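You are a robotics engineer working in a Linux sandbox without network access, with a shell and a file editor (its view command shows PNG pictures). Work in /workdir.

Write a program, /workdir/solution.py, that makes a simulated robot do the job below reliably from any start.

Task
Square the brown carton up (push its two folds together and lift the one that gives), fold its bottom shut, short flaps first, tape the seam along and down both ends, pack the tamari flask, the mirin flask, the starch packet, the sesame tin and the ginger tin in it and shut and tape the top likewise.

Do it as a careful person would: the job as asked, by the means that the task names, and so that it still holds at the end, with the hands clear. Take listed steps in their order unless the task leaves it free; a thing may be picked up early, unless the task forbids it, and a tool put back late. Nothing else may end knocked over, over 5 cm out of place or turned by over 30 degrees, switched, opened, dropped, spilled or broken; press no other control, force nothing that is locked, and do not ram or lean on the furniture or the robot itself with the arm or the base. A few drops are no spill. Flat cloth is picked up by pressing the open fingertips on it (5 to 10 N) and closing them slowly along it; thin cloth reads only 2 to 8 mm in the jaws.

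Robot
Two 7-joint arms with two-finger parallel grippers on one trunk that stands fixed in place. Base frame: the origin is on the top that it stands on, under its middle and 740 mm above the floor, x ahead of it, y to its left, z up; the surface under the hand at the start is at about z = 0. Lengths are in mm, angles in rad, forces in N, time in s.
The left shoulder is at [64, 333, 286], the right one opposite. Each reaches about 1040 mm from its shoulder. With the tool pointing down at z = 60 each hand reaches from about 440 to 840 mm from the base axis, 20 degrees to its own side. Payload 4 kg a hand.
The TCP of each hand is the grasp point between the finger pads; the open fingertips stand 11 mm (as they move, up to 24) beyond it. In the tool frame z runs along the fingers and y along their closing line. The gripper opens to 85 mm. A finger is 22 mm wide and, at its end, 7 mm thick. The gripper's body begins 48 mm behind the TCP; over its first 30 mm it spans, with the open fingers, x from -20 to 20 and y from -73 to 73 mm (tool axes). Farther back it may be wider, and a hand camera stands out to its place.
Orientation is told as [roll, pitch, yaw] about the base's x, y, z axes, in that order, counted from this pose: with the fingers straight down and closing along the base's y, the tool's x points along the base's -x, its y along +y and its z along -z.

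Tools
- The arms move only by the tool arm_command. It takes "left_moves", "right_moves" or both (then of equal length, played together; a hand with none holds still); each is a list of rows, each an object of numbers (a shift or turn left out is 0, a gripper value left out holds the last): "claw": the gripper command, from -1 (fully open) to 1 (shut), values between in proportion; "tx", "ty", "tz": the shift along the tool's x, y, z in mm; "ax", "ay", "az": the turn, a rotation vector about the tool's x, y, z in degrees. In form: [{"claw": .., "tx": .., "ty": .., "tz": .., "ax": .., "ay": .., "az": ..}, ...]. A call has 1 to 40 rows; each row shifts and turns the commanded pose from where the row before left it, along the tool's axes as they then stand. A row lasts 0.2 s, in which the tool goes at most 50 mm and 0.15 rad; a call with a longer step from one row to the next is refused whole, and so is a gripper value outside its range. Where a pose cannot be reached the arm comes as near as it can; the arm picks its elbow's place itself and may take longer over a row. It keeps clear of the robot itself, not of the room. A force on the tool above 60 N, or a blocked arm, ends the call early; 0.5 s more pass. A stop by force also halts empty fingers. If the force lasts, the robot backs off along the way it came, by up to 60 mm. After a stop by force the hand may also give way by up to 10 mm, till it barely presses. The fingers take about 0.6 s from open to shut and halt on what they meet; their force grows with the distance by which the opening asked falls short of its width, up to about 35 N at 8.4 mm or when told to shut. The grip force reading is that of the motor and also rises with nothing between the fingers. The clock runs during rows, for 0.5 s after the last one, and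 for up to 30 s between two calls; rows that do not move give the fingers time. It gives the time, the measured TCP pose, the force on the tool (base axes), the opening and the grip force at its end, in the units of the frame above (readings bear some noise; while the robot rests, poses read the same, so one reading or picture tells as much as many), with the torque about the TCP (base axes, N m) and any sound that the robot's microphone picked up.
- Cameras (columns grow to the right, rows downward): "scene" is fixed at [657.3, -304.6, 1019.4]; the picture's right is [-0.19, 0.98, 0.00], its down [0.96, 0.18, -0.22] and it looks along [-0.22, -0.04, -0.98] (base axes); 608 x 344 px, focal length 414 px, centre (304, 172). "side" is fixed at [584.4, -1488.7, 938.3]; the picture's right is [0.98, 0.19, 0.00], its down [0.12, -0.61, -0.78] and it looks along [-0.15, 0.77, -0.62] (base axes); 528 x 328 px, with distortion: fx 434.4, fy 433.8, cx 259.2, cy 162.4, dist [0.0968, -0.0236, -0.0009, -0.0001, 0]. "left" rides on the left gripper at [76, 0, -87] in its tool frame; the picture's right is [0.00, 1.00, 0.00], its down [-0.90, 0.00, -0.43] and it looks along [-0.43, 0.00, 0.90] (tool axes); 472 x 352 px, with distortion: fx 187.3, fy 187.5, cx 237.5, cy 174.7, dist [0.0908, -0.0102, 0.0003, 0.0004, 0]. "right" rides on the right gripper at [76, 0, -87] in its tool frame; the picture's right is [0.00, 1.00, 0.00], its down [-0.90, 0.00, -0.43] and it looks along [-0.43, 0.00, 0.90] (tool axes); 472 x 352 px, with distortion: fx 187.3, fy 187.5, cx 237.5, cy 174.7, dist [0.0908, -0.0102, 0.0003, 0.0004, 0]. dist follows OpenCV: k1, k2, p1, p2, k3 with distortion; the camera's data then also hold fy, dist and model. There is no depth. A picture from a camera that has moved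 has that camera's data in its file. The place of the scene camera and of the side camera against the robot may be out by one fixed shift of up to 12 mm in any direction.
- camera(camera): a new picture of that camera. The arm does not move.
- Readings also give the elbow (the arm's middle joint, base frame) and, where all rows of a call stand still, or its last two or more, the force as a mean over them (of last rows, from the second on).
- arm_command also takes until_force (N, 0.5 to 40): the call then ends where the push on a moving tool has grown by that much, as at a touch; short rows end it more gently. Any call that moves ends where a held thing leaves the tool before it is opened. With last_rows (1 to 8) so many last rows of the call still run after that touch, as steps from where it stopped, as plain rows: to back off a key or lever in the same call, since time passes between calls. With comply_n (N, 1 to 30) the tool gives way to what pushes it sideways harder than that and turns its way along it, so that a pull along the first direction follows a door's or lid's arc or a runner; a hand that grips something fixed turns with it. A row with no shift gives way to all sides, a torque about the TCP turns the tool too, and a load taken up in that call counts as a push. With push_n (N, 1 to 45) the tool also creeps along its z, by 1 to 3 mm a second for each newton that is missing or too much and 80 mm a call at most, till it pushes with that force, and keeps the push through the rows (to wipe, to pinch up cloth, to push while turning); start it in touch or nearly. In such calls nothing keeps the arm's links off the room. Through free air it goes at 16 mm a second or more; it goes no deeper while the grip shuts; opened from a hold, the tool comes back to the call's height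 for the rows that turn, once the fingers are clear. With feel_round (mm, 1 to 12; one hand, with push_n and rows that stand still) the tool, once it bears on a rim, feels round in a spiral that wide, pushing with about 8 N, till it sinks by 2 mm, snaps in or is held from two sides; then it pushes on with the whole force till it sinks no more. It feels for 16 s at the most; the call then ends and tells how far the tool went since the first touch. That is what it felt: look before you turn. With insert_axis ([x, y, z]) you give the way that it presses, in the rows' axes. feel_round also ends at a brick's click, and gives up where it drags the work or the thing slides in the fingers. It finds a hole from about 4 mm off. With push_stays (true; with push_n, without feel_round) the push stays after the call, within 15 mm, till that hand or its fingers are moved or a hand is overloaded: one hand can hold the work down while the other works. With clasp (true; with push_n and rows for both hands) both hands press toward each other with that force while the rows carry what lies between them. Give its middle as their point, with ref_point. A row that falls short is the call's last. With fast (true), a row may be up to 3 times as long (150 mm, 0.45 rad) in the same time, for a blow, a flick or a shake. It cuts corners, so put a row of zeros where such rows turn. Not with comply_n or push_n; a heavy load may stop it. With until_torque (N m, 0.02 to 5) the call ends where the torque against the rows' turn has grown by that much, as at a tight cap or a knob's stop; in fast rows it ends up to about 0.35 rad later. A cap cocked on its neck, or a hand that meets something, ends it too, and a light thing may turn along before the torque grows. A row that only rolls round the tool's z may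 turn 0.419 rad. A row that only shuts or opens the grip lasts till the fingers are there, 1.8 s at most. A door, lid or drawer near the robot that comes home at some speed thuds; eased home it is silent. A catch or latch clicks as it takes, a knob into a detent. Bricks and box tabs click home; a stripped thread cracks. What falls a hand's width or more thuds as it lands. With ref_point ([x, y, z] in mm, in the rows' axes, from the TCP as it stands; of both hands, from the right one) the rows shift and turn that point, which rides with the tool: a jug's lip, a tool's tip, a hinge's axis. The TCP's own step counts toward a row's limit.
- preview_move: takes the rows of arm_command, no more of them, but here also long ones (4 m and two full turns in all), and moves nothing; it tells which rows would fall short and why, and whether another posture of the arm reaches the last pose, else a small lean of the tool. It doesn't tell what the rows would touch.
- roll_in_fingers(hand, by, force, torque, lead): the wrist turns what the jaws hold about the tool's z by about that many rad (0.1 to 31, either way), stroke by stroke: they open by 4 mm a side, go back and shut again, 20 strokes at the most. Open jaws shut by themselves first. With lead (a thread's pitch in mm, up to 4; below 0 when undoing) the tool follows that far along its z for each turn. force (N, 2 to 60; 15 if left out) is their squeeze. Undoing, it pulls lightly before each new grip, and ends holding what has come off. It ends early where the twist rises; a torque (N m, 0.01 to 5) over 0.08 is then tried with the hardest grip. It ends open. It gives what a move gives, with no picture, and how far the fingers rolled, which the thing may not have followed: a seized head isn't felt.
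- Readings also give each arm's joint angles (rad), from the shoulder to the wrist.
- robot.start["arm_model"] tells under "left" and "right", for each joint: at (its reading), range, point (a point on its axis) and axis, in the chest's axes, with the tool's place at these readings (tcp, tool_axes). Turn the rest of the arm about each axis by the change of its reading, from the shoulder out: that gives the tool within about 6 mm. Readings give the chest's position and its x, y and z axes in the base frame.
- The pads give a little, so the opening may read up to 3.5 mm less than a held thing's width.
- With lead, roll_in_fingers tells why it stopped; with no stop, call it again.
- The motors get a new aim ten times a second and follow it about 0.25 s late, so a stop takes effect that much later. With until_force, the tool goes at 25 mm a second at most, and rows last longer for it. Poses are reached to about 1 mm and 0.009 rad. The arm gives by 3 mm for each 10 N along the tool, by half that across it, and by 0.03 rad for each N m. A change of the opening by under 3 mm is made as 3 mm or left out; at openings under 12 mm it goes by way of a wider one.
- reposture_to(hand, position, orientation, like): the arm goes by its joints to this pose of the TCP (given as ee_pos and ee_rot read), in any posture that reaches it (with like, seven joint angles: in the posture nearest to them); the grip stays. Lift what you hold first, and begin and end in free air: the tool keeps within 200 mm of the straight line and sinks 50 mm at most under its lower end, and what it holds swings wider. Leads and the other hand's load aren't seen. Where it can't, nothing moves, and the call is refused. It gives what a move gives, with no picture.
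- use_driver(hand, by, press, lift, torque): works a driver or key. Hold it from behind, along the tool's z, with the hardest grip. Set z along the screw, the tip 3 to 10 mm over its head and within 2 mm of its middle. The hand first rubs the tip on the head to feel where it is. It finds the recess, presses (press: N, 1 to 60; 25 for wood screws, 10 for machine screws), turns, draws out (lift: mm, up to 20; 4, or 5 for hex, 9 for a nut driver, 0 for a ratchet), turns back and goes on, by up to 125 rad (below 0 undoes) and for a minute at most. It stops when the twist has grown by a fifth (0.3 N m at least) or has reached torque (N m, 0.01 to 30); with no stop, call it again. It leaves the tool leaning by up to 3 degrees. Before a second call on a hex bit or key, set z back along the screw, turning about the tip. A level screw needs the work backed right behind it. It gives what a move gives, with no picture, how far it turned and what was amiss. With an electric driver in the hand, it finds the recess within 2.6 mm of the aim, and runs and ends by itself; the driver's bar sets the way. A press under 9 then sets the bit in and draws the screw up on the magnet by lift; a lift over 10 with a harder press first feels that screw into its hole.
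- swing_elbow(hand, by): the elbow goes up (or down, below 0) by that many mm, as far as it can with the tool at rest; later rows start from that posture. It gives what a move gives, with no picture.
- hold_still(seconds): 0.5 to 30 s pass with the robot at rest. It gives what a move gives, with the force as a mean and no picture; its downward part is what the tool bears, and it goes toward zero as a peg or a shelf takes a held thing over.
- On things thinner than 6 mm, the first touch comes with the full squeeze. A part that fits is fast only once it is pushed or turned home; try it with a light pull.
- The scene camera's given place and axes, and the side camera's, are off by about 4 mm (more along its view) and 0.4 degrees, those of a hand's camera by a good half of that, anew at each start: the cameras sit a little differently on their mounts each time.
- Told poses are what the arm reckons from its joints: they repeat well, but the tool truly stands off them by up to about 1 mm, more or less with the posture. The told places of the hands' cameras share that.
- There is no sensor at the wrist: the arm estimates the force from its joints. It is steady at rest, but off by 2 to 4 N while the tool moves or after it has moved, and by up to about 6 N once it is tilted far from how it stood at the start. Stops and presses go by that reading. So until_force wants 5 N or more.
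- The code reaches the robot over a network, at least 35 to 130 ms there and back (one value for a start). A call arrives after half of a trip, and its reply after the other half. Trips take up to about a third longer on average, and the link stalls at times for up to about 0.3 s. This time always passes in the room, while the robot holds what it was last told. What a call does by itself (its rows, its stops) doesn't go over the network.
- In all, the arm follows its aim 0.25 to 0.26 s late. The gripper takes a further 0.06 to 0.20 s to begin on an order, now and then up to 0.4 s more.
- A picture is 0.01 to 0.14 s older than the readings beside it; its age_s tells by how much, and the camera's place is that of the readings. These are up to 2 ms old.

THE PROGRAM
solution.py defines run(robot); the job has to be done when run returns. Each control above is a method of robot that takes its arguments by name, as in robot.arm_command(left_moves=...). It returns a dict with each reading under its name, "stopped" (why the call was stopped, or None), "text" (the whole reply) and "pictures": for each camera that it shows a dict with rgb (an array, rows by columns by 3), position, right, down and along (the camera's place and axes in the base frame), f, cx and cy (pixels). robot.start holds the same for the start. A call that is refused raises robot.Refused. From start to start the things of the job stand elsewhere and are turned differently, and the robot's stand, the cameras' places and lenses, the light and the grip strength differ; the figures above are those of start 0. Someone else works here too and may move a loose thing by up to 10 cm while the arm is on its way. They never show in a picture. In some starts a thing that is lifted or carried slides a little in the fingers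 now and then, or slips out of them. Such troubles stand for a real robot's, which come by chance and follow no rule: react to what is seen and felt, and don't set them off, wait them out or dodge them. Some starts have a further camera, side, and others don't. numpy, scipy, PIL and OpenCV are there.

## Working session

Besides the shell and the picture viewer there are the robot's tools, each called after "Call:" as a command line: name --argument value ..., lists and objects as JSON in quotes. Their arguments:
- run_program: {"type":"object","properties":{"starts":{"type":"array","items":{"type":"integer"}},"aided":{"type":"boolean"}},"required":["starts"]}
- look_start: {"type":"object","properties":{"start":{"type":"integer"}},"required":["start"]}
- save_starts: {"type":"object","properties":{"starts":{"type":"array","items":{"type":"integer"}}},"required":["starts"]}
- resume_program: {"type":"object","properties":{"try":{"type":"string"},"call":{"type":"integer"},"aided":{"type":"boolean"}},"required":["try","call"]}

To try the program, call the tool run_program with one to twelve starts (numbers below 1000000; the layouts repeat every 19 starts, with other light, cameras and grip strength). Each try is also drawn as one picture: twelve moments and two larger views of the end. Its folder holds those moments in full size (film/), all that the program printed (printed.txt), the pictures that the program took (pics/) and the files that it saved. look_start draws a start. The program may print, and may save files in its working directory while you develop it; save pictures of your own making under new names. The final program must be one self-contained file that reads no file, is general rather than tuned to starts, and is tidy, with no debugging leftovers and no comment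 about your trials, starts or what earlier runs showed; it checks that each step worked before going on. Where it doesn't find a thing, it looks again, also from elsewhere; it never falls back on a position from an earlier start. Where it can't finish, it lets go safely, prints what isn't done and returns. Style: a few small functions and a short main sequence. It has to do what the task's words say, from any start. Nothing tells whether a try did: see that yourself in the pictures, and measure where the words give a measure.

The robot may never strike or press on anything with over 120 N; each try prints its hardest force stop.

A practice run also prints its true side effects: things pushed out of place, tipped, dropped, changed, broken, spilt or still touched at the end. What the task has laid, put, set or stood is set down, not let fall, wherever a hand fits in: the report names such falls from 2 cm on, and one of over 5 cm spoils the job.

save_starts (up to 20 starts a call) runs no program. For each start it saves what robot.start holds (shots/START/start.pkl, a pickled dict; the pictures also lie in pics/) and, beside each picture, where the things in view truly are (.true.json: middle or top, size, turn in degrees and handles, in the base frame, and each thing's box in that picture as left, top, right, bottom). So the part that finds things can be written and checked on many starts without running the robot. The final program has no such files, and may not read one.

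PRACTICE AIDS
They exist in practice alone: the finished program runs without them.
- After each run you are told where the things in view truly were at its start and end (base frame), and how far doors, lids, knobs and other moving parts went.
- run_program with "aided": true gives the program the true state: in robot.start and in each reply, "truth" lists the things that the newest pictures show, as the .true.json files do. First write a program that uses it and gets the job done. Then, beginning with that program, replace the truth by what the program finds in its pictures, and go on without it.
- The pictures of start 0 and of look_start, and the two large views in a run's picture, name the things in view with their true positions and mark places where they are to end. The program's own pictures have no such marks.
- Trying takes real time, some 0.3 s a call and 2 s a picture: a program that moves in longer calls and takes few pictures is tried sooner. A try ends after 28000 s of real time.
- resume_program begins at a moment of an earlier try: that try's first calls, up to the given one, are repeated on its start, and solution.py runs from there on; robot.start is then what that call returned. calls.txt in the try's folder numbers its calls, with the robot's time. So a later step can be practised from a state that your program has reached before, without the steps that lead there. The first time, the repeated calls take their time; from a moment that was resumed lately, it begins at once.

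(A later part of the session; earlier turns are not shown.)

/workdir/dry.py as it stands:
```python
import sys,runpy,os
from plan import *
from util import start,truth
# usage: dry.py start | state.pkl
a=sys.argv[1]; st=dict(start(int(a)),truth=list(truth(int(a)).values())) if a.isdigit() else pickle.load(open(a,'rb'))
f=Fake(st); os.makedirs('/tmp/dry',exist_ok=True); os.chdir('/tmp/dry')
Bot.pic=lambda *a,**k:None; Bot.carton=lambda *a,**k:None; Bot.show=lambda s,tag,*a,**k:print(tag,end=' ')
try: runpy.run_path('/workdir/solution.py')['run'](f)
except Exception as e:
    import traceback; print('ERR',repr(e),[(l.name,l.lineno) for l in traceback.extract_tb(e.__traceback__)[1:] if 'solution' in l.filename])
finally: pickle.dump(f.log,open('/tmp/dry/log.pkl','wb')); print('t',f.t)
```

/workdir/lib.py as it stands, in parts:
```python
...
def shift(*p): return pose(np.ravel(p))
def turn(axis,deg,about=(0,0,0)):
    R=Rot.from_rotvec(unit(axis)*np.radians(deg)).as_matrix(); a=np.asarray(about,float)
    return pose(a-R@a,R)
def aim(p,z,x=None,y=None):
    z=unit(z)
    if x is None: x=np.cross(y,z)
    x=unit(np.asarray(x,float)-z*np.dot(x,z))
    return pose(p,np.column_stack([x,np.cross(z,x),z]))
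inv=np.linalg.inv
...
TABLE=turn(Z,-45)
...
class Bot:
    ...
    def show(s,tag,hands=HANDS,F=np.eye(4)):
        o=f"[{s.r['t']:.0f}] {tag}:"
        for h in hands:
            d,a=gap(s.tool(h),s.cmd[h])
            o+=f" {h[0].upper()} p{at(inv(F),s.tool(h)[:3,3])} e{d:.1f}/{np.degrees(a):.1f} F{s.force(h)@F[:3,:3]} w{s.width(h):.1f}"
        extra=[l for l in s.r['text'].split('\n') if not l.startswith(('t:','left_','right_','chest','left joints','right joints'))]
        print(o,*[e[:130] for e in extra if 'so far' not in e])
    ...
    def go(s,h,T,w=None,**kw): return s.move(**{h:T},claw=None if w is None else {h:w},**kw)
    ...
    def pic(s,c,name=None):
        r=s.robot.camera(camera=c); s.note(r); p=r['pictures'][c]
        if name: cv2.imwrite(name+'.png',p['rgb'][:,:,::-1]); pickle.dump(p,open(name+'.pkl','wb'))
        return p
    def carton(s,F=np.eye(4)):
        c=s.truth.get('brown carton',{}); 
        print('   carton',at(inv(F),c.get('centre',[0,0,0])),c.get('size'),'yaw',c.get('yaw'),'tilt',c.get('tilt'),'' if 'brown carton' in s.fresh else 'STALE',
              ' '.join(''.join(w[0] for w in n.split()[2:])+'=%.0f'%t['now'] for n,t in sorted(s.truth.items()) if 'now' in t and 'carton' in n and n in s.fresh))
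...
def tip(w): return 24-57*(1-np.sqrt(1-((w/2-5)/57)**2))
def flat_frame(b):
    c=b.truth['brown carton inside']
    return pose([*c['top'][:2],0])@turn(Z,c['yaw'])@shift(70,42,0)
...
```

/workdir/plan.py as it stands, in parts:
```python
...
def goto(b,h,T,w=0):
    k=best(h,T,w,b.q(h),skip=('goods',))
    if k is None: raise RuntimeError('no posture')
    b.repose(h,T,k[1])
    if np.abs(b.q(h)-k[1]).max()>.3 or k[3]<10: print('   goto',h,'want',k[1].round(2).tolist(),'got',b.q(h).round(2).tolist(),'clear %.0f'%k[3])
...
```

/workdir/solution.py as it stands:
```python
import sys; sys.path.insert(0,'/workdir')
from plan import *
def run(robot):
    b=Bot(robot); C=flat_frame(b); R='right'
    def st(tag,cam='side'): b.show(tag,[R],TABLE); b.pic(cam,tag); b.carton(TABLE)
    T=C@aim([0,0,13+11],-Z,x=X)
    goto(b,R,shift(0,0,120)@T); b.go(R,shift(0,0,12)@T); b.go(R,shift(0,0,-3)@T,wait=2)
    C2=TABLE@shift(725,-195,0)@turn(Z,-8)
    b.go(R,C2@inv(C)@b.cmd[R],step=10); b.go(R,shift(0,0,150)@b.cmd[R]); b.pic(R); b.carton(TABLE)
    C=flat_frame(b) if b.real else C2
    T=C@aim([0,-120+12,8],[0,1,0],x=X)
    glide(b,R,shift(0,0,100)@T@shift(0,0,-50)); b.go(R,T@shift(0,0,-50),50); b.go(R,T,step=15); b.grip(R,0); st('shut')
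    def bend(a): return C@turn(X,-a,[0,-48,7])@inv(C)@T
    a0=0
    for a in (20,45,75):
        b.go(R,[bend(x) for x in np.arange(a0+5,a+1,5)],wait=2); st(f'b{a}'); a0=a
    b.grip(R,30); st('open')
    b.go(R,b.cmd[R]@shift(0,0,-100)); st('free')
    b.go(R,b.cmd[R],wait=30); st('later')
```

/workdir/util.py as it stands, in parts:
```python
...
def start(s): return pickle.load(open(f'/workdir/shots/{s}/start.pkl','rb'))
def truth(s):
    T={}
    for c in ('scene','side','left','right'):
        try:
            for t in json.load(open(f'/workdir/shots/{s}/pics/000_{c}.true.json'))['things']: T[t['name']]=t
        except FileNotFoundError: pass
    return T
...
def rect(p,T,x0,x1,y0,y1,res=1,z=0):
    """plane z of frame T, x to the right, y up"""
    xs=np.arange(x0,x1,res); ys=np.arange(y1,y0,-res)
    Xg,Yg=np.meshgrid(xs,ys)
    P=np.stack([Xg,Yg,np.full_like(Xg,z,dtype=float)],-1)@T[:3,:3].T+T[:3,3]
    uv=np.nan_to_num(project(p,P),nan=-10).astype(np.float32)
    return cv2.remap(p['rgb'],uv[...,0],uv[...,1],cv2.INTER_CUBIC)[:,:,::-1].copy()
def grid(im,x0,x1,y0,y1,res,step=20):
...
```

```bash
cd /workdir; for r in 011 012 013; do echo == $r; cat runs/$r*/solution.py | tail -n +3; cut -c1-190 runs/$r*/printed.txt | tail -18; done
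```

```text
== 011
def finger(p,d,lean):
    """closed fingers; leading tip edge at p, pushing along horizontal d, leaning back"""
    d=unit(d); a=np.radians(lean)
    return aim(p,d*np.sin(a)-Z*np.cos(a),x=d)@shift(-11,0,-24)
def run(robot):
    b=Bot(robot); C=flat_frame(b)
    L=lambda x,z=14: C@finger([x,0,z],X,35)
    R=lambda x,z=2: C@finger([x,0,z],-X,0)@shift(11,0,0)@turn(Z,180)@shift(11,0,0)
    def st(tag): b.show(tag,F=C); b.pic('side',tag); b.carton(C)
    b.grip('left',0); b.grip('right',0)
    b.to('right',R(180,100)); b.to('left',L(-185,100))
    b.move(L(-180),R(180),step=20); st('a')
    for x in (170,166,163,160,157,154,150):
        b.move(L(-x+3),R(x),step=3,wait=2); st(f'x{x}')
        if b.r['stopped']: break
[21] repose: L p[ 359.3 -347.6  113.5] e0.2/0.3 F[ 1.9  0.  -0.1] w0.0  
    want [1.28, 0.9, -0.02, 1.27, 0.71, 0.56, -1.14] got [1.29, 0.9, 0.01, 1.28, 0.66, 0.54, -1.11]
[23] a: L p[-201.7   -0.    29.3] e2.2/0.4 F[0.  1.7 3.8] w0.0 R p[191.1   1.7  28.1] e2.7/0.4 F[-0.8  2.4  3.9] w0.0  
   carton [-69.2  -0.1   2. ] [200.0, 96.0, 4.0] yaw -39.0 tilt 0  bbf=0 btf=0 bw=178 ftf=0 lbf=0 ltf=0 lw=2 rbf=-0
[25] x170: L p[-190.     0.3   27.4] e0.4/0.3 F[-0.4  2.   0.9] w0.0 R p[181.    0.2  26.3] e0.3/0.3 F[3.2 0.2 0.3] w0.0  
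   carton [-70.6   0.    2. ] [200.0, 96.0, 4.0] yaw -39.0 tilt 0  bbf=0 btf=0 bw=178 ftf=0 lbf=0 ltf=0 lw=2 rbf=-0
[26] x166: L p[-185.8    0.2   27.5] e0.3/0.3 F[-3.1  2.   1.7] w0.0 R p[177.1  -0.1  26.5] e0.5/0.4 F[4.  1.1 2.3] w0.0  
   carton [-74.2  -0.3   2. ] [200.0, 96.0, 4.0] yaw -39.0 tilt 0  bbf=0 btf=0 bw=178 ftf=0 lbf=0 ltf=0 lw=2 rbf=-0
[28] x163: L p[-184.2   -0.6   28.8] e2.1/0.4 F[-6.4  3.1  3.9] w0.0 R p[176.4  -0.1  27.5] e2.9/0.7 F[6.4 0.  1.8] w0.0  
   carton [-74.2  -0.3   2. ] [200.0, 96.0, 4.0] yaw -39.0 tilt 0  bbf=0 btf=0 bw=178 fbf=0 lbf=0 ltf=0 lw=2 rbf=-0
[29] x160: L p[-183.6   -1.6   29.1] e4.4/0.3 F[-10.7   3.3   5.9] w0.0 R p[176.4  -0.7  28.1] e5.9/0.9 F[10.7  0.   1.6] w0.0  
   carton [-74.9  -1.    2. ] [200.0, 96.0, 4.0] yaw -39.0 tilt 0  bbf=0 btf=0 bw=178 fbf=0 lbf=0 ltf=0 lw=2 rbf=-0
[31] x157: L p[-182.5   -1.7   29.6] e6.4/0.5 F[-14.6   3.5   7.8] w0.0 R p[175.8  -1.5  29.6] e8.7/1.3 F[15.2 -0.7  1.3] w0.0  
   carton [-74.9  -1.    3. ] [200.0, 96.0, 4.0] yaw -39.0 tilt 1  btf=0 bw=178 fbf=0 ftf=0 lbf=0 ltf=0 lw=2 rbf=-0
[32] x154: L p[-180.6   -2.7   31. ] e8.2/0.7 F[-17.2   2.8   8.9] w0.0 R p[175.6  -1.   31.4] e12.0/1.6 F[18.5 -0.5  0.4] w0.0  
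   carton [-74.9  -1.    3. ] [200.0, 96.0, 4.0] yaw -39.0 tilt 1  btf=0 bw=178 fbf=0 ftf=0 lbf=0 ltf=0 lw=2 rbf=-0
[34] x150: L p[-179.    -3.8   32. ] e11.0/1.0 F[-21.1   3.1  11.4] w0.0 R p[174.6  -1.6  33.5] e15.6/2.2 F[24.2 -0.3  1.4] w0.0  
   carton [-75.7  -1.6   4. ] [200.0, 96.0, 4.0] yaw -39.0 tilt 1  btf=0 bw=178 fbf=0 ftf=0 lbf=0 ltf=0 lw=2 rbf=-0
== 012
def finger(p,d,lean):
    """closed fingers; leading tip edge at p, pushing along horizontal d, leaning back"""
    d=unit(d); a=np.radians(lean)
    return aim(p,d*np.sin(a)-Z*np.cos(a),x=d)@shift(-11,0,-24)
def run(robot):
    b=Bot(robot); C=pose([440,-467,0])@turn(Z,-39)@shift(70,42,0)
    L=lambda x,z=14: C@finger([x,0,z],X,35)
    R=lambda x,z=2: C@finger([x,0,z],-X,0)@shift(11,0,0)@turn(Z,180)@shift(11,0,0)
    def st(tag): b.show(tag,F=C); b.pic('side',tag); b.carton(C)
    b.cmd={'left':L(-147),'right':R(150)}
    for x,z in ((150,12),(150,25),(146,25),(142,25),(138,25),(134,25),(130,25),(126,25)):
        b.move(L(-x+3),R(x,z),step=3,wait=2); st(f'x{x}')
        if b.r['stopped']: break
[35] x150: L p[-179.5   -4.    32. ] e11.5/1.1 F[-21.3   3.3  11.2] w0.0 R p[174.   -1.4  43. ] e14.8/2.1 F[21.4  2.7  0.6] w0.0  
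   carton [-75.7  -1.6   7. ] [200.0, 96.0, 4.0] yaw -39.0 tilt 3  bw=178 fbf=0 ftf=0 lbf=0 ltf=0 lw=2 rbf=-0 rw=2
[38] x150: L p[-180.    -4.7   32.1] e12.2/1.1 F[-21.7   2.8  11.3] w0.0 R p[172.6  -1.9  55.6] e13.5/2.0 F[20.5 -2.   1. ] w0.0  
   carton [-76.5  -2.2  10. ] [200.0, 96.0, 4.0] yaw -39.0 tilt 5  bw=178 fbf=0 ftf=0 lbf=0 ltf=0 lw=2 rbf=-0 rw=2
[39] x146: L p[-165.6   -1.8   35.7] e8.5/0.5 F[-8.   0.8  9.9] w0.0 R p[160.   -0.4  50.2] e3.2/0.5 F[ 6.8  0.7 -1. ] w0.0  
   carton [-89.8  -0.1   8. ] [200.0, 96.0, 4.0] yaw -39.0 tilt 4  bw=178 fbf=0 ftf=0 lbf=0 ltf=0 lw=2 rbf=-0 rw=2
[40] x142: L p[-162.9   -2.9   36.1] e9.3/0.5 F[-8.2  1.5 10.1] w0.0 R p[158.6  -1.1  50.7] e6.0/0.8 F[ 9.8  1.2 -0.5] w0.0  
   carton [-92.   -0.6   8. ] [200.0, 96.0, 4.0] yaw -39.0 tilt 4  bw=178 fbf=0 ftf=0 lbf=0 ltf=0 lw=2 rbf=-0 rw=2
[42] x138: L p[-159.    -3.5   37.1] e10.4/0.6 F[-8.5  1.5 11.1] w0.0 R p[155.3  -0.8  51.2] e6.7/1.0 F[12.2  0.9 -0.4] w0.0  
   carton [-94.8  -0.3   9. ] [200.0, 96.0, 4.0] yaw -39.0 tilt 4  bw=178 fbf=0 ftf=0 lbf=0 ltf=0 lw=2 rbf=-0 rw=2
[43] x134: L p[-154.9   -3.9   37.7] e11.1/0.7 F[-9.3  1.8 11.3] w0.0 R p[151.1  -0.5  50.4] e6.3/1.0 F[11.1 -0.  -2.1] w0.0  
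   carton [-99.1  -1.3   8. ] [200.0, 96.0, 4.0] yaw -39.0 tilt 4  bw=178 fbf=0 ftf=0 lbf=0 ltf=0 lw=2 rbf=-0 rw=2
[45] x130: L p[-151.    -3.9   38.6] e12.0/0.7 F[-9.1  1.1 11.4] w0.0 R p[147.   -1.   50.1] e6.2/0.9 F[12.7  0.2 -2.2] w0.0  
   carton [-103.4   -0.8    8. ] [200.0, 96.0, 4.0] yaw -39.0 tilt 4  bw=178 fbf=0 ftf=0 lbf=0 ltf=0 lw=2 rbf=-0 rw=2
[46] x126: L p[-147.    -4.3   39.3] e12.8/0.7 F[-9.1  1.  12.8] w0.0 R p[143.7  -0.8  50.1] e6.9/1.0 F[14.4  0.2 -1.6] w0.0  
   carton [-106.9   -1.1    8. ] [200.0, 96.0, 4.0] yaw -39.0 tilt 4  bw=178 fbf=0 ftf=0 lbf=0 ltf=0 lw=2 rbf=-0 rw=2
== 013
def finger(p,d,lean,cam=1):
    """closed fingers; leading tip edge at p, pushing along horizontal d, leaning back"""
    d=unit(d); a=np.radians(lean)
    return aim(p,d*np.sin(a)-Z*np.cos(a),x=d)@shift(-11,0,-24)@turn(Z,0 if cam>0 else 180)
def run(robot):
    b=Bot(robot); C=pose([440,-467,0])@turn(Z,-39)@shift(70,42,0)
    L=lambda x,z=3: C@finger([x,0,z],X,10)
    R=lambda x,z=0: C@finger([x,0,z],-X,0,-1)
    def st(tag): b.show(tag,F=C); b.pic('side',tag); b.carton(C)
    b.move(L(-178,60),R(178,60),step=20)
    b.move(L(-178),R(178),step=10,wait=3); st('a')
    for x in (168,163,158,153,148,143,138):
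        b.move(L(-x,3),R(x,-(168-x)*.2),step=3,wait=2); st(f'x{x}')
        if b.r['stopped']: break
[33] x148: L p[-181.8   -4.2   26. ] e19.3/2.9 F[-30.3   3.6  13.8] w0.0 R p[181.5  -2.2  29.8] e24.6/3.6 F[30.5 -1.1  2. ] w0.0  
   carton [-68.8  -3.7   3. ] [200.0, 96.0, 4.0] yaw -39.0 tilt 1  bbf=0 btf=0 bw=178 fbf=0 lbf=0 ltf=0 lw=2 rbf=-0
[34] x143: L p[-181.7   -4.2   26. ] e24.1/3.0 F[-31.    2.3  13.7] w0.0 R p[181.4  -1.1  29.1] e29.2/4.3 F[30.2  0.   3. ] w0.0  
   carton [-68.   -3.1   3. ] [200.0, 96.0, 4.0] yaw -38.0 tilt 1  bbf=0 btf=0 bw=178 ftf=0 lbf=0 ltf=0 lw=2 rbf=-0
[35] SHORT: L p[ 377.  -367.3   26. ] e0.0/0.0 F[-22.6  21.1  13.7] w0.0 R p[ 661.2 -593.1   28.9] e0.0/0.0 F[ 23.8 -18.7   3. ] w0.0  ['left hand out of reach, approached as far as the arm 
[[1.17, 1.5, -0.29, 0.04, 0.36, 1.51, -0.49], [-0.38, 1.03, 0.08, 1.08, -0.07, 0.94, -0.23]]
Traceback (most recent call last):
  File "solution.py", line 15, in run
    b.move(L(-x,3),R(x,-(168-x)*.2),step=3,wait=2); st(f'x{x}')
    ~~~~~~^^^^^^^^^^^^^^^^^^^^^^^^^^^^^^^^^^^^^^^^
  File "/workdir/lib.py", line 108, in move
    s.show('SHORT'); print([s.q(h).round(2).tolist() for h in seq]); raise RuntimeError('short')
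                                                                     ^^^^^^^^^^^^^^^^^^^^^^^^^^^
RuntimeError: short
```

```bash
cd /workdir; cat runs/026_start3/calls.txt | cut -c1-100 | head -30; python - <<'E'
from lib import *; from util import *
p=start(3)['pictures']['scene']
im=rect(p,TABLE,100,1300,-420,450,1.5); cv2.imwrite('v/a.png',grid(im,100,1300,-420,450,1.5,50))
E
```

```text
1 6.7 s reposture_to
2 8.1 s arm_command
3 9.3 s arm_command
4 12.5 s arm_command
5 13.8 s arm_command
6 13.9 s camera
7 18.1 s arm_command
8 19.3 s arm_command
9 20.7 s arm_command
10 21.9 s arm_command
11 22.0 s camera
12 23.8 s arm_command
13 23.8 s camera
14 25.8 s arm_command
15 25.9 s camera
16 28.1 s arm_command
17 28.2 s camera
18 29.6 s arm_command
19 29.6 s camera
20 30.8 s arm_command
21 30.9 s camera
22 37.7 s arm_command
23 37.8 s camera
```

View /workdir/v/a.png

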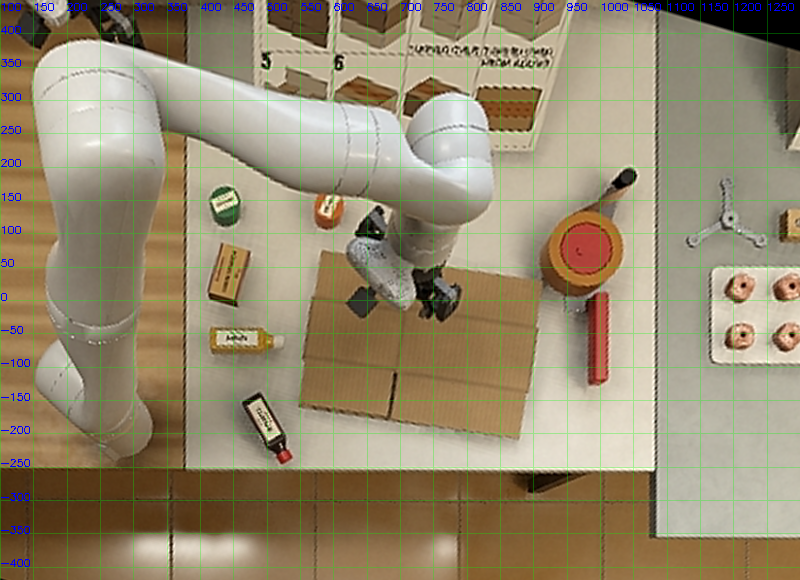

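```bash
cd /workdir; cat > solution.py <<'E'
import sys; sys.path.insert(0,'/workdir')
from plan import *
def run(robot):
    b=Bot(robot); C=flat_frame(b); R='right'
    def st(tag,cam='side'): b.show(tag,[R],TABLE); print('    M',np.array(b.r['right_wrist_torque'])@TABLE[:3,:3]*1000); b.pic(cam,tag); b.carton(TABLE)
    T=C@aim([0,0,13+11],-Z,x=X)
    goto(b,R,shift(0,0,120)@T); b.go(R,shift(0,0,12)@T); b.go(R,shift(0,0,-3)@T,wait=2)
    C2=TABLE@shift(760,-211,0)
    b.go(R,C2@inv(C)@b.cmd[R],step=10); b.go(R,shift(0,0,150)@b.cmd[R]); b.pic(R); b.carton(TABLE)
    C=flat_frame(b) if b.real else C2
    T=C@aim([-90,-48,9+11],-Z,x=X)
    b.go(R,shift(0,0,20)@T,wait=2); st('above'); b.go(R,shift(0,0,-1)@T,wait=2); st('on')
    def bend(a): return C@turn(X,a,[0,-48+42,6])@inv(C)@T
    for a in (4,8,12,16,20,25,30,20,10,5,0):
        b.go(R,bend(a),ang=.04,wait=3); st(f'b{a}')
    b.go(R,b.cmd[R]@shift(0,0,-100)); st('free')
    b.go(R,b.cmd[R],wait=38); st('later')
E
python dry.py 3
```

```text
   ! 1 r.goods -16
   ! 2 r.goods -23
   ! 3 r.goods -23
   ! 4 r.goods 7
   ! 5 r.goods -12
above     M [0. 0. 0.]
   ! 6 r.goods -22
on     M [0. 0. 0.]
   ! 7 r.goods -21
b4     M [0. 0. 0.]
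   ! 8 r.goods -20
b8     M [0. 0. 0.]
   ! 9 r.goods -19
b12     M [0. 0. 0.]
   ! 10 r.goods -19
b16     M [0. 0. 0.]
   ! 11 r.goods -19
b20     M [0. 0. 0.]
   ! 12 r.goods -18
b25     M [0. 0. 0.]
   ! 13 r.goods -18
b30     M [0. 0. 0.]
   ! 14 r.goods -19
b20     M [0. 0. 0.]
   ! 15 r.goods -19
b10     M [0. 0. 0.]
   ! 16 r.goods -20
b5     M [0. 0. 0.]
   ! 17 r.goods -22
b0     M [0. 0. 0.]
   ! 18 r.goods 1
free     M [0. 0. 0.]
later     M [0. 0. 0.]
t 41.70000000000006
```

Call:
run_program --starts '[3]' --aided true

```text
start 3: the program ran to its end; ended at 47 s after 36 calls; force stops 0; side effects: none; picture: runs/027_start3/film.png
truly, at the start (base frame, mm): brown carton middle [422.0, -502.0, 2.0], turned -53.0 degrees; tamari flask middle [211.0, -491.0, 17.0], turned -105.0 degrees; brown carton inside top [389.0, -527.0, 74.0], turned -53.0 degrees; mirin flask middle [281.0, -375.0, 17.0], turned -45.0 degrees; starch packet middle [331.0, -287.0, 18.0], turned 30.0 degrees; sesame tin middle [398.0, -211.0, 19.0], turned -22.0 degrees; ginger tin middle [503.0, -323.0, 20.0], turned -163.0 degrees; brown carton left wall middle [404.0, -478.0, 8.0], turned to 2.0 degrees (shut 90.0, open 0.0); brown carton left bottom flap middle [340.0, -526.0, 8.0], turned to 0.0 degrees (shut 90.0, open 0.0); brown carton left top flap middle [468.0, -430.0, 8.0], turned to 0.0 degrees (shut 90.0, open 0.0); brown carton front bottom flap middle [355.0, -552.0, 2.0], turned to 0.0 degrees (shut 90.0, open 0.0); brown carton front top flap middle [490.0, -452.0, 2.0], turned to 0.0 degrees (shut 90.0, open 0.0); brown carton back wall middle [506.0, -614.0, 11.0], turned to 178.0 degrees (shut 90.0, open 0.0); brown carton back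 bottom flap middle [439.0, -664.0, 11.0], turned to 0.0 degrees (shut 90.0, open 0.0); brown carton back top flap middle [573.0, -564.0, 11.0], turned to 0.0 degrees (shut 90.0, open 0.0); brown carton right wall middle [524.0, -639.0, 4.0], turned to 2.0 degrees (shut 90.0, open 0.0)
truly, at the end (base frame, mm): brown carton middle [339.0, -636.0, 2.0], turned -47.0 degrees; tamari flask middle [211.0, -491.0, 17.0], turned -105.0 degrees; brown carton inside top [309.0, -664.0, 74.0], turned -47.0 degrees; mirin flask middle [281.0, -375.0, 17.0], turned -45.0 degrees; starch packet middle [331.0, -287.0, 18.0], turned 30.0 degrees; sesame tin middle [398.0, -211.0, 19.0], turned -22.0 degrees; ginger tin middle [503.0, -323.0, 20.0], turned -163.0 degrees; brown carton left bottom flap middle [260.0, -669.0, 7.0], turned to 1.6 degrees (shut 90.0, open 0.0); brown carton left wall middle [319.0, -614.0, 8.0], turned to 2.0 degrees (shut 90.0, open 0.0); brown carton front bottom flap middle [278.0, -693.0, 1.0], turned to -1.6 degrees (shut 90.0, open 0.0); brown carton left top flap middle [377.0, -559.0, 8.0], turned to 0.0 degrees (shut 90.0, open 0.0); brown carton front top flap middle [400.0, -578.0, 2.0], turned to 0.1 degrees (shut 90.0, open 0.0); brown carton back bottom flap middle [374.0, -795.0, 11.0], turned to 0.0 degrees (shut 90.0, open 0.0); brown carton back wall middle [435.0, -737.0, 11.0], turned to 178.0 degrees (shut 90.0, open 0.0); brown carton back top flap middle [496.0, -680.0, 11.0], turned to 0.0 degrees (shut 90.0, open 0.0); brown carton right top flap middle [514.0, -704.0, 4.0], turned to 0.0 degrees (shut 90.0, open 0.0)
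truly, parts that move: brown carton left wall turns from 90 (shut) to 0 (open) degrees: 2 at the start, 2 to 2 on the way, 2 at the end; brown carton left bottom flap turns from 90 (shut) to 0 (open) degrees: 0 at the start, 0 to 12.4 on the way, 1.6 at the end; brown carton left top flap turns from 90 (shut) to 0 (open) degrees: 0 at the start, 0 to 0 on the way, 0 at the end; brown carton front bottom flap turns from 90 (shut) to 0 (open) degrees: 0 at the start, -12.5 to 0.1 on the way, -1.6 at the end; brown carton front top flap turns from 90 (shut) to 0 (open) degrees: 0 at the start, 0 to 0.1 on the way, 0.1 at the end; brown carton back wall turns from 90 (shut) to 0 (open) degrees: 178 at the start, 178 to 178 on the way, 178 at the end; brown carton back bottom flap turns from 90 (shut) to 0 (open) degrees: 0 at the start, 0 to 0 on the way, 0 at the end; brown carton back top flap turns from 90 (shut) to 0 (open) degrees: 0 at the start, 0 to 0 on the way, 0 at the end
 bbf=0 btf=0 bw=178 fbf=-5 ftf=0 lbf=5 ltf=0 lw=2 rtf=0
[22] b12: R p[ 667.9 -259.8   17. ] e6.2/0.4 F[-3.  -2.3 11.6] w85.6
    M [ 226.3 -141.4   90. ]
   carton [ 689.4 -210.     8. ] [200.0, 96.0, 4.0] yaw -47.0 tilt 8  bbf=0 btf=0 bw=178 fbf=-7 ftf=0 lbf=7 ltf=0 lw=2 rtf=0
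[24] b16: R p[ 668.  -260.7   15.9] e8.2/0.6 F[-3.7 -2.9 17.5] w85.6
    M [ 289.9 -176.8   20. ]
   carton [ 689.4 -210.    10. ] [200.0, 96.0, 4.0] yaw -47.0 tilt 11  bbf=0 btf=0 bw=178 fbf=-8 ftf=0 lbf=8 ltf=0 lw=2 rtf=0
[26] b20: R p[ 668.4 -261.8   14.4] e10.0/0.8 F[-2.8 -3.9 21.7] w85.6
    M [212.1 141.4 140. ]
   carton [ 689.4 -211.4   13. ] [200.0, 96.0, 4.0] yaw -47.0 tilt 14  bbf=0 btf=0 bw=178 fbf=-10 ftf=0 lbf=10 ltf=0 lw=2 rtf=0
[27] b25: R p[ 668.5 -263.    12.8] e12.6/0.8 F[-3.8 -6.4 27.8] w86.0
    M [198.  -42.4  70. ]
   carton [ 689.4 -212.8   15. ] [200.0, 96.0, 4.0] yaw -46.0 tilt 18  bbf=0 btf=0 bw=178 fbf=-12 ftf=0 lbf=12 ltf=0 lw=2 rw=2
[29] b30: R p[ 668.6 -264.9   11.3] e15.7/0.9 F[-4.5 -8.1 32.3] w86.0
    M [106.1 -63.6 210. ]
   carton [ 689.4 -214.3   18. ] [200.0, 96.0, 4.0] yaw -46.0 tilt 23  bbf=0 btf=0 bw=178 fbf=-12 ftf=0 lbf=12 ltf=0 lw=2 rw=2
[32] b20: R p[ 668.9 -263.3   13.6] e9.8/0.8 F[-1.3 -4.9 18.3] w86.0
    M [ 56.6 183.8  40. ]
   carton [ 689.4 -211.4   12. ] [200.0, 96.0, 4.0] yaw -46.0 tilt 13  bbf=0 btf=0 bw=178 fbf=-11 ftf=0 lbf=11 ltf=0 lw=2 rtf=0
[34] b10: R p[ 669.  -259.6   16.9] e4.9/0.5 F[-0.8 -1.6 10.7] w86.0
    M [ 141.4 -183.8   10. ]
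   carton [ 690.1 -210.7    6. ] [200.0, 96.0, 4.0] yaw -47.0 tilt 6  bbf=0 btf=0 bw=178 fbf=-7 ftf=0 lbf=7 ltf=0 lw=2 rtf=0
[36] b5: R p[ 668.6 -258.3   18.4] e2.6/0.5 F[1.4 0.  5.9] w86.0
    M [-176.8  162.6   90. ]
   carton [ 689.4 -210.     3. ] [200.0, 96.0, 4.0] yaw -47.0 tilt 2  bbf=0 btf=0 bw=178 fbf=-5 ftf=0 lbf=5 ltf=0 lw=2 rtf=0
[38] b0: R p[ 667.8 -256.8   20.9] e1.1/0.3 F[ 1.6 -0.2  3.9] w85.6
    M [ 35.4  91.9 -90. ]
   carton [ 689.4 -210.     2. ] [200.0, 96.0, 4.0] yaw -47.0 tilt 0  bbf=0 btf=0 bw=178 fbf=-2 ftf=0 lbf=2 ltf=0 lw=2 rtf=0
[39] free: R p[ 666.9 -256.1  119.8] e1.0/0.1 F[ 1.2 -0.5  0.3] w85.2
    M [176.8  91.9 100. ]
   carton [ 689.4 -210.     2. ] [200.0, 96.0, 4.0] yaw -47.0 tilt 0  bbf=0 btf=0 bw=178 fbf=-2 ftf=0 lbf=2 ltf=0 lw=2 rtf=0
[47] later: R p[ 667.4 -256.4  119.4] e0.9/0.1 F[ 1.2 -0.6  0.4] w85.2
    M [240.4  99.   90. ]
   carton [ 689.4 -210.     2. ] [200.0, 96.0, 4.0] yaw -47.0 tilt 0  bbf=0 btf=0 bw=178 fbf=-2 ftf=0 lbf=2 ltf=0 lw=2 rtf=0
```

```bash
cd /workdir; sed -n 1,16p runs/027_start3/printed.txt | cut -c1-150; sed -n 18,24p runs/027_start3/calls.txt; cat > solution.py <<'E'
import sys; sys.path.insert(0,'/workdir')
from plan import *
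def run(robot):
    b=Bot(robot); R='right'
    def st(tag,cam='side'): b.show(tag,[R],TABLE); b.pic(cam,tag); b.carton(TABLE)
    T=shift(0,0,-15)@b.cmd[R]
    for d in (3,6,9,12,15,18,21,24,15,5,-5,-15,-25):
        if not b.go(R,shift(0,0,-d)@T,step=3,wait=3): st('stop'); break
        st(f'd{d}')
    b.go(R,b.cmd[R]@shift(0,0,-100),step=10); st('free')
E
```

```text
   carton [ 688.7 -209.3    2. ] [200.0, 96.0, 4.0] yaw -47.0 tilt 0  bbf=0 btf=0 bw=178 fbf=0 ftf=0 lbf=0 ltf=0 lw=2 rw=2
[16] above: R p[ 667.  -256.9   39.6] e0.4/0.2 F[ 0.  -1.6  1.2] w85.2
    M [254.6  28.3  50. ]
   carton [ 688.7 -209.3    2. ] [200.0, 96.0, 4.0] yaw -47.0 tilt 0  bbf=0 btf=0 bw=178 fbf=0 ftf=0 lbf=0 ltf=0 lw=2 rtf=0
[17] on: R p[ 666.9 -256.6   20.8] e1.9/0.4 F[-0.5 -0.4  5. ] w85.6
    M [289.9  63.6 -20. ]
   carton [ 688.7 -209.3    2. ] [200.0, 96.0, 4.0] yaw -47.0 tilt 0  bbf=0 btf=0 bw=178 fbf=-0 ftf=0 lbf=1 ltf=0 lw=2 rtf=0
[19] b4: R p[ 667.4 -257.5   19.4] e2.4/0.4 F[-0.1 -1.4  4.8] w85.2
    M [205.1 106.1  40. ]
   carton [ 688.7 -209.3    3. ] [200.0, 96.0, 4.0] yaw -47.0 tilt 2  bbf=0 btf=0 bw=178 fbf=-3 ftf=0 lbf=3 ltf=0 lw=2 rtf=0
[20] b8: R p[ 667.7 -258.7   17.9] e3.9/0.5 F[-2.3  0.6  9.1] w85.6
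    M [   7.1 -247.5  160. ]
   carton [ 689.4 -210.     5. ] [200.0, 96.0, 4.0] yaw -47.0 tilt 5  bbf=0 btf=0 bw=178 fbf=-5 ftf=0 lbf=5 ltf=0 lw=2 rtf=0
[22] b12: R p[ 667.9 -259.8   17. ] e6.2/0.4 F[-3.  -2.3 11.6] w85.6
    M [ 226.3 -141.4   90. ]
   carton [ 689.4 -210.     8. ] [200.0, 96.0, 4.0] yaw -47.0 tilt 8  bbf=0 btf=0 bw=178 fbf=-7 ftf=0 lbf=7 ltf=0 lw=2 rtf=0
18 23.9 s camera
19 25.5 s arm_command
20 25.6 s camera
21 27.4 s arm_command
22 27.4 s camera
23 29.2 s arm_command
24 29.3 s camera
```

Call:
resume_program --try "027_start3" --call 23 --aided true

```text
start 3: the program ran to its end; ended at 34 s after 4 calls; force stops 1, the hardest at 64 N; side effects: none; picture: runs/028_start3/film.png
truly, at the start (base frame, mm): brown carton middle [422.0, -502.0, 2.0], turned -53.0 degrees; tamari flask middle [211.0, -491.0, 17.0], turned -105.0 degrees; brown carton inside top [389.0, -527.0, 74.0], turned -53.0 degrees; mirin flask middle [281.0, -375.0, 17.0], turned -45.0 degrees; starch packet middle [331.0, -287.0, 18.0], turned 30.0 degrees; sesame tin middle [398.0, -211.0, 19.0], turned -22.0 degrees; ginger tin middle [503.0, -323.0, 20.0], turned -163.0 degrees; brown carton left wall middle [404.0, -478.0, 8.0], turned to 2.0 degrees (shut 90.0, open 0.0); brown carton left bottom flap middle [340.0, -526.0, 8.0], turned to 0.0 degrees (shut 90.0, open 0.0); brown carton left top flap middle [468.0, -430.0, 8.0], turned to 0.0 degrees (shut 90.0, open 0.0); brown carton front bottom flap middle [355.0, -552.0, 2.0], turned to 0.0 degrees (shut 90.0, open 0.0); brown carton front top flap middle [490.0, -452.0, 2.0], turned to 0.0 degrees (shut 90.0, open 0.0); brown carton back wall middle [506.0, -614.0, 11.0], turned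 to 178.0 degrees (shut 90.0, open 0.0); brown carton back bottom flap middle [439.0, -664.0, 11.0], turned to 0.0 degrees (shut 90.0, open 0.0); brown carton back top flap middle [573.0, -564.0, 11.0], turned to 0.0 degrees (shut 90.0, open 0.0); brown carton right wall middle [524.0, -639.0, 4.0], turned to 2.0 degrees (shut 90.0, open 0.0)
truly, at the end (base frame, mm): brown carton middle [334.0, -645.0, 2.0], turned -48.0 degrees; tamari flask middle [211.0, -491.0, 17.0], turned -105.0 degrees; brown carton inside top [303.0, -673.0, 74.0], turned -48.0 degrees; mirin flask middle [281.0, -375.0, 17.0], turned -45.0 degrees; starch packet middle [331.0, -287.0, 18.0], turned 30.0 degrees; sesame tin middle [398.0, -211.0, 19.0], turned -22.0 degrees; ginger tin middle [503.0, -323.0, 20.0], turned -163.0 degrees; brown carton left bottom flap middle [255.0, -676.0, 7.0], turned to 1.9 degrees (shut 90.0, open 0.0); brown carton front bottom flap middle [272.0, -701.0, 1.0], turned to -2.1 degrees (shut 90.0, open 0.0); brown carton left wall middle [315.0, -623.0, 8.0], turned to 2.0 degrees (shut 90.0, open 0.0); brown carton back bottom flap middle [364.0, -806.0, 11.0], turned to 0.0 degrees (shut 90.0, open 0.0); brown carton left top flap middle [374.0, -570.0, 8.0], turned to 0.0 degrees (shut 90.0, open 0.0); brown carton front top flap middle [397.0, -590.0, 2.0], turned to 0.1 degrees (shut 90.0, open 0.0); brown carton back wall middle [427.0, -750.0, 11.0], turned to 178.0 degrees (shut 90.0, open 0.0); brown carton back top flap middle [490.0, -695.0, 11.0], turned to 0.0 degrees (shut 90.0, open 0.0); brown carton right top flap middle [507.0, -720.0, 4.0], turned to 0.0 degrees (shut 90.0, open 0.0)
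truly, parts that move: brown carton left wall turns from 90 (shut) to 0 (open) degrees: 2 at the start, 2 to 2 on the way, 2 at the end; brown carton left bottom flap turns from 90 (shut) to 0 (open) degrees: 0 at the start, 0 to 12.4 on the way, 1.9 at the end; brown carton left top flap turns from 90 (shut) to 0 (open) degrees: 0 at the start, 0 to 0 on the way, 0 at the end; brown carton front bottom flap turns from 90 (shut) to 0 (open) degrees: 0 at the start, -12.5 to 0.1 on the way, -2.1 at the end; brown carton front top flap turns from 90 (shut) to 0 (open) degrees: 0 at the start, 0 to 0.1 on the way, 0.1 at the end; brown carton back wall turns from 90 (shut) to 0 (open) degrees: 178 at the start, 178 to 178 on the way, 178 at the end; brown carton back bottom flap turns from 90 (shut) to 0 (open) degrees: 0 at the start, 0 to 0 on the way, 0 at the end; brown carton back top flap turns from 90 (shut) to 0 (open) degrees: 0 at the start, 0 to 0 on the way, 0 at the end
[31] stop: R p[ 668.8 -269.1   11. ] e0.0/0.0 F[-2.1 -2.8  9. ] w86.3 stopped in row 6 (right hand): the force on the tool passed its limit at 64 N (the readings are from after the stop); the commande
   carton [ 689.4 -215.7   20. ] [200.0, 96.0, 4.0] yaw -46.0 tilt 25  bbf=0 btf=0 bw=178 fbf=-7 ftf=0 lbf=7 ltf=0 lw=2 rw=2
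[34] free: R p[ 665.2 -317.1   94.3] e4.0/0.2 F[0.1 0.2 1.5] w85.2
   carton [ 692.3 -219.9    2. ] [200.0, 96.0, 4.0] yaw -48.0 tilt 0  bbf=0 btf=0 bw=178 fbf=-2 ftf=0 lbf=2 ltf=0 lw=2 rtf=0
```

```bash
cd /workdir; python - <<'E'
from util import *
for k,t in truth(3).items():
    if 'carton' in k: print({a:b for a,b in t.items() if a not in('box',)})
E
cat > solution.py <<'E'
import sys; sys.path.insert(0,'/workdir')
from plan import *
def run(robot):
    b=Bot(robot); C=flat_frame(b); R='right'
    def st(tag,cam='side'): b.show(tag,[R],C); b.pic(cam,tag); b.carton(C)
    def straddle(a,w,press):
        return C@shift(60,-40,13-press)@turn(X,-a)@aim([0,-w/2,tip(w)],-Z,x=X)
    T=straddle(-5,85,0)
    goto(b,R,shift(0,0,100)@T); b.go(R,shift(0,0,5)@T,wait=2); st('above'); b.go(R,straddle(-5,85,6),step=4,wait=2); st('on')
    b.go(R,straddle(-5,78,6),74,wait=4); st('squeeze')
    for a,w in ((5,73),(15,73),(25,72),(35,70),(45,70),(55,67)):
        b.go(R,straddle(a,w+4,6),w,ang=.05,wait=2); st(f'a{a}')
    b.go(R,straddle(55,85,0),85,wait=3); st('open')
    b.go(R,b.cmd[R]@shift(0,0,-100),step=10); st('free')
    b.go(R,b.cmd[R],wait=38); st('later')
E
python dry.py 3
```

```text
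{'name': 'brown carton', 'centre': [422.0, -502.0, 2.0], 'size': [200.0, 96.0, 4.0], 'yaw': -53.0, 'tilt': 0, 'foot_top_z': [0.0, 4.0]}
{'name': 'brown carton inside', 'top': [389.0, -527.0, 74.0], 'size': [188.0, 128.0], 'yaw': -53.0}
{'name': 'brown carton left wall', 'centre': [404.0, -478.0, 8.0], 'moves': 'turns', 'axis': [-0.8, -0.6, 0.0], 'pivot': [446.0, -534.0, 9.0], 'now': 2.0, 'shut_open': [90.0, 0.0]}
{'name': 'brown carton left bottom flap', 'centre': [340.0, -526.0, 8.0], 'handles': [[332.0, -560.0, 9.0]], 'moves': 'turns', 'axis': [0.6, -0.8, 0.03], 'pivot': [369.0, -505.0, 8.0], 'now': 0.0, 'shut_open': [90.0, 0.0]}
{'name': 'brown carton left top flap', 'centre': [468.0, -430.0, 8.0], 'handles': [[490.0, -414.0, 8.0]], 'moves': 'turns', 'axis': [-0.6, 0.8, -0.03], 'pivot': [440.0, -452.0, 8.0], 'now': 0.0, 'shut_open': [90.0, 0.0]}
{'name': 'brown carton front bottom flap', 'centre': [355.0, -552.0, 2.0], 'handles': [[314.0, -543.0, 2.0]], 'moves': 'turns', 'axis': [-0.6, 0.8, 0.0], 'pivot': [384.0, -531.0, 2.0], 'now': 0.0, 'shut_open': [90.0, 0.0]}
{'name': 'brown carton front top flap', 'centre': [490.0, -452.0, 2.0], 'handles': [[511.0, -436.0, 2.0]], 'moves': 'turns', 'axis': [0.6, -0.8, 0.0], 'pivot': [461.0, -473.0, 2.0], 'now': 0.0, 'shut_open': [90.0, 0.0]}
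{'name': 'brown carton back wall', 'centre': [506.0, -614.0, 11.0], 'moves': 'turns', 'axis': [-0.8, -0.6, 0.0], 'pivot': [566.0, -695.0, 9.0], 'now': 178.0, 'shut_open': [90.0, 0.0]}
{'name': 'brown carton back bottom flap', 'centre': [439.0, -664.0, 11.0], 'handles': [[436.0, -707.0, 11.0]], 'moves': 'turns', 'axis': [0.6, -0.8, 0.0], 'pivot': [467.0, -643.0, 11.0], 'now': 0.0, 'shut_open': [90.0, 0.0]}
{'name': 'brown carton back top flap', 'centre': [573.0, -564.0, 11.0], 'handles': [[595.0, -548.0, 11.0]], 'moves': 'turns', 'axis': [-0.6, 0.8, 0.0], 'pivot': [545.0, -586.0, 11.0], 'now': 0.0, 'shut_open': [90.0, 0.0]}
{'name': 'brown carton right wall', 'centre': [524.0, -639.0, 4.0], 'moves': 'turns', 'axis': [-0.8, -0.6, 0.0], 'pivot': [482.0, -582.0, 4.0], 'now': 2.0, 'shut_open': [90.0, 0.0]}
   ! 1 r.goods -1
above    ! 2 r.goods -1
on    ! 3 r.goods 0
squeeze    ! 4 r.goods 1
a5    ! 5 r.goods 4
a15    ! 6 r.goods 6
a25    ! 7 r.goods 7
a35    ! 8 r.goods 14; r.table 19
a45    ! 9 r.goods 16; r.table 12
a55    ! 10 r.goods 17; r.table 17
open    ! 11 r.goods 18; r.table 22; r.leaflet2 8
free    ! 12 r.leaflet2 8
later t 30.99999999999994
```

```bash
cd /workdir; sed -i "s/b.go(R,b.cmd\[R\]@shift(0,0,-100),step=10)/b.go(R,[b.cmd[R]@shift(0,0,-40),shift(0,0,80)@b.cmd[R]@shift(0,0,-40)],step=10)/" solution.py; python dry.py 3 | tail -3
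```

```text
a55    ! 10 r.goods 17; r.table 17
open    ! 11 r.goods 18; r.table 21
free later t 31.399999999999938
```

Call:
run_program --starts '[3]' --aided true

```text
start 3: the program ran to its end; ended at 37 s after 25 calls; force stops 0; side effects: none; picture: runs/029_start3/film.png
truly, at the start (base frame, mm): brown carton middle [422.0, -502.0, 2.0], turned -53.0 degrees; tamari flask middle [211.0, -491.0, 17.0], turned -105.0 degrees; brown carton inside top [389.0, -527.0, 74.0], turned -53.0 degrees; mirin flask middle [281.0, -375.0, 17.0], turned -45.0 degrees; starch packet middle [331.0, -287.0, 18.0], turned 30.0 degrees; sesame tin middle [398.0, -211.0, 19.0], turned -22.0 degrees; ginger tin middle [503.0, -323.0, 20.0], turned -163.0 degrees; brown carton left wall middle [404.0, -478.0, 8.0], turned to 2.0 degrees (shut 90.0, open 0.0); brown carton left bottom flap middle [340.0, -526.0, 8.0], turned to 0.0 degrees (shut 90.0, open 0.0); brown carton left top flap middle [468.0, -430.0, 8.0], turned to 0.0 degrees (shut 90.0, open 0.0); brown carton front bottom flap middle [355.0, -552.0, 2.0], turned to 0.0 degrees (shut 90.0, open 0.0); brown carton front top flap middle [490.0, -452.0, 2.0], turned to 0.0 degrees (shut 90.0, open 0.0); brown carton back wall middle [506.0, -614.0, 11.0], turned to 178.0 degrees (shut 90.0, open 0.0); brown carton back bottom flap middle [439.0, -664.0, 11.0], turned to 0.0 degrees (shut 90.0, open 0.0); brown carton back top flap middle [573.0, -564.0, 11.0], turned to 0.0 degrees (shut 90.0, open 0.0); brown carton right wall middle [524.0, -639.0, 4.0], turned to 2.0 degrees (shut 90.0, open 0.0)
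truly, at the end (base frame, mm): brown carton middle [430.0, -493.0, 2.0], turned -53.0 degrees; tamari flask middle [211.0, -491.0, 17.0], turned -105.0 degrees; brown carton inside top [397.0, -518.0, 74.0], turned -53.0 degrees; mirin flask middle [281.0, -375.0, 17.0], turned -45.0 degrees; starch packet middle [331.0, -287.0, 18.0], turned 30.0 degrees; sesame tin middle [398.0, -211.0, 19.0], turned -22.0 degrees; ginger tin middle [503.0, -323.0, 20.0], turned -163.0 degrees; brown carton back bottom flap middle [451.0, -653.0, 26.0], turned to -25.7 degrees (shut 90.0, open 0.0); brown carton back wall middle [515.0, -604.0, 11.0], turned to 178.0 degrees (shut 90.0, open 0.0); brown carton right wall middle [533.0, -628.0, 4.0], turned to 2.0 degrees (shut 90.0, open 0.0); brown carton right bottom flap middle [469.0, -676.0, 4.0], turned to 0.1 degrees (shut 90.0, open 0.0); brown carton back top flap middle [581.0, -553.0, 11.0], turned to 0.0 degrees (shut 90.0, open 0.0); brown carton right top flap middle [597.0, -580.0, 4.0], turned to 0.1 degrees (shut 90.0, open 0.0); brown carton front bottom flap middle [363.0, -543.0, 2.0], turned to 0.0 degrees (shut 90.0, open 0.0); brown carton left wall middle [412.0, -469.0, 8.0], turned to 2.0 degrees (shut 90.0, open 0.0); brown carton left bottom flap middle [348.0, -517.0, 8.0], turned to 0.0 degrees (shut 90.0, open 0.0)
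truly, parts that move: brown carton left wall turns from 90 (shut) to 0 (open) degrees: 2 at the start, 2 to 2 on the way, 2 at the end; brown carton left bottom flap turns from 90 (shut) to 0 (open) degrees: 0 at the start, 0 to 0 on the way, 0 at the end; brown carton left top flap turns from 90 (shut) to 0 (open) degrees: 0 at the start, 0 to 0 on the way, 0 at the end; brown carton front bottom flap turns from 90 (shut) to 0 (open) degrees: 0 at the start, 0 to 0 on the way, 0 at the end; brown carton front top flap turns from 90 (shut) to 0 (open) degrees: 0 at the start, 0 to 0 on the way, 0 at the end; brown carton back wall turns from 90 (shut) to 0 (open) degrees: 178 at the start, 178 to 178 on the way, 178 at the end; brown carton back bottom flap turns from 90 (shut) to 0 (open) degrees: 0 at the start, -57.3 to 0 on the way, -25.7 at the end; brown carton back top flap turns from 90 (shut) to 0 (open) degrees: 0 at the start, 0 to 0 on the way, 0 at the end
[9] above: R p[ 59.9 -83.1  24.6] e0.4/0.1 F[0.2 0.9 0.2] w85.2
   carton [-70.1  -0.6   2. ] [200.0, 96.0, 4.0] yaw -53.0 tilt 0  bbf=0 btf=0 bw=178 fbf=0 lbf=0 lw=2 rbf=-0 rtf=-0 rw=2
[11] on: R p[ 60.5 -82.   17.2] e4.2/0.7 F[-0.5  0.9  6.8] w85.6
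   carton [-70.1  -0.6   5. ] [200.0, 96.0, 4.0] yaw -53.0 tilt 2  bbf=0 btf=0 bw=178 fbf=0 lbf=0 lw=2 rbf=0 rtf=-0 rw=2
[13] squeeze: R p[ 61.4 -81.2  20.6] e4.7/0.8 F[ 0.7 -1.9  7.4] w78.0
   carton [-69.5   0.2   5. ] [200.0, 96.0, 4.0] yaw -53.0 tilt 2  bbf=-1 btf=0 bw=178 fbf=0 lbf=0 lw=2 rbf=0 rtf=0 rw=2
[14] a5: R p[ 61.5 -78.1  28. ] e4.9/1.0 F[ 2.2 -1.2  7.7] w76.0
   carton [-69.7   1.6   5. ] [200.0, 96.0, 4.0] yaw -53.0 tilt 2  bbf=-12 btf=0 bw=178 fbf=0 lbf=0 lw=2 rbf=0 rtf=0 rw=2
[16] a15: R p[ 61.7 -74.5  34.6] e5.3/1.3 F[ 0.8 -3.2 10. ] w76.0
   carton [-69.7   1.6   5. ] [200.0, 96.0, 4.0] yaw -53.0 tilt 2  bbf=-20 btf=0 bw=178 fbf=0 lbf=0 lw=2 rbf=0 rtf=0 rw=2
[18] a25: R p[ 61.4 -69.4  37.1] e2.4/0.6 F[ 1.3 -1.8  2.8] w75.2
   carton [-70.7   3.6   5. ] [200.0, 96.0, 4.0] yaw -53.0 tilt 2  bbf=-28 btf=0 bw=178 fbf=0 lbf=0 lw=2 rbf=0 rtf=0 rw=2
[20] a35: R p[ 60.4 -63.4  42.5] e3.0/0.8 F[ 1.1 -1.4  3.4] w72.8
   carton [-71.1   6.4   5. ] [200.0, 96.0, 4.0] yaw -53.0 tilt 2  bbf=-37 btf=0 bw=178 fbf=0 lbf=0 lw=2 rbf=0 rtf=0 rw=2
[22] a45: R p[ 60.4 -56.5  45.1] e2.0/0.8 F[ 1.6 -2.2  1.6] w72.0
   carton [-71.3   7.8   5. ] [200.0, 96.0, 4.0] yaw -53.0 tilt 2  bbf=-46 btf=0 bw=178 fbf=0 lbf=0 lw=2 rbf=0 rtf=0 rw=2
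[24] a55: R p[ 61.1 -49.4  49. ] e4.6/0.7 F[-1.2 -2.7 10. ] w68.4
   carton [-71.3   7.8   5. ] [200.0, 96.0, 4.0] yaw -53.0 tilt 2  bbf=-57 btf=0 bw=178 fbf=0 lbf=0 lw=2 rbf=0 rtf=0 rw=2
[25] open: R p[ 60.  -56.2  53.5] e0.0/0.1 F[2.9 0.4 1.7] w86.0
   carton [-71.7  10.6   5. ] [200.0, 96.0, 4.0] yaw -53.0 tilt 2  bbf=-26 btf=0 bw=178 fbf=0 lbf=0 lw=2 rbf=0 rtf=0 rw=2
[29] free: R p[ 59.6 -23.4 156.7] e0.5/0.1 F[ 2.2  2.2 -0.4] w85.2
   carton [-72.5  11.2   2. ] [200.0, 96.0, 4.0] yaw -53.0 tilt 0  bbf=-26 btf=0 bw=178 fbf=0 lbf=0 lw=2 rbf=0 rtf=0 rw=2
[37] later: R p[ 59.4 -23.5 155.9] e0.8/0.2 F[ 2.5  2.3 -0.3] w85.2
   carton [-72.5  11.2   2. ] [200.0, 96.0, 4.0] yaw -53.0 tilt 0  bbf=-26 btf=0 bw=178 fbf=0 lbf=0 lw=2 rbf=0 rtf=0 rw=2
```

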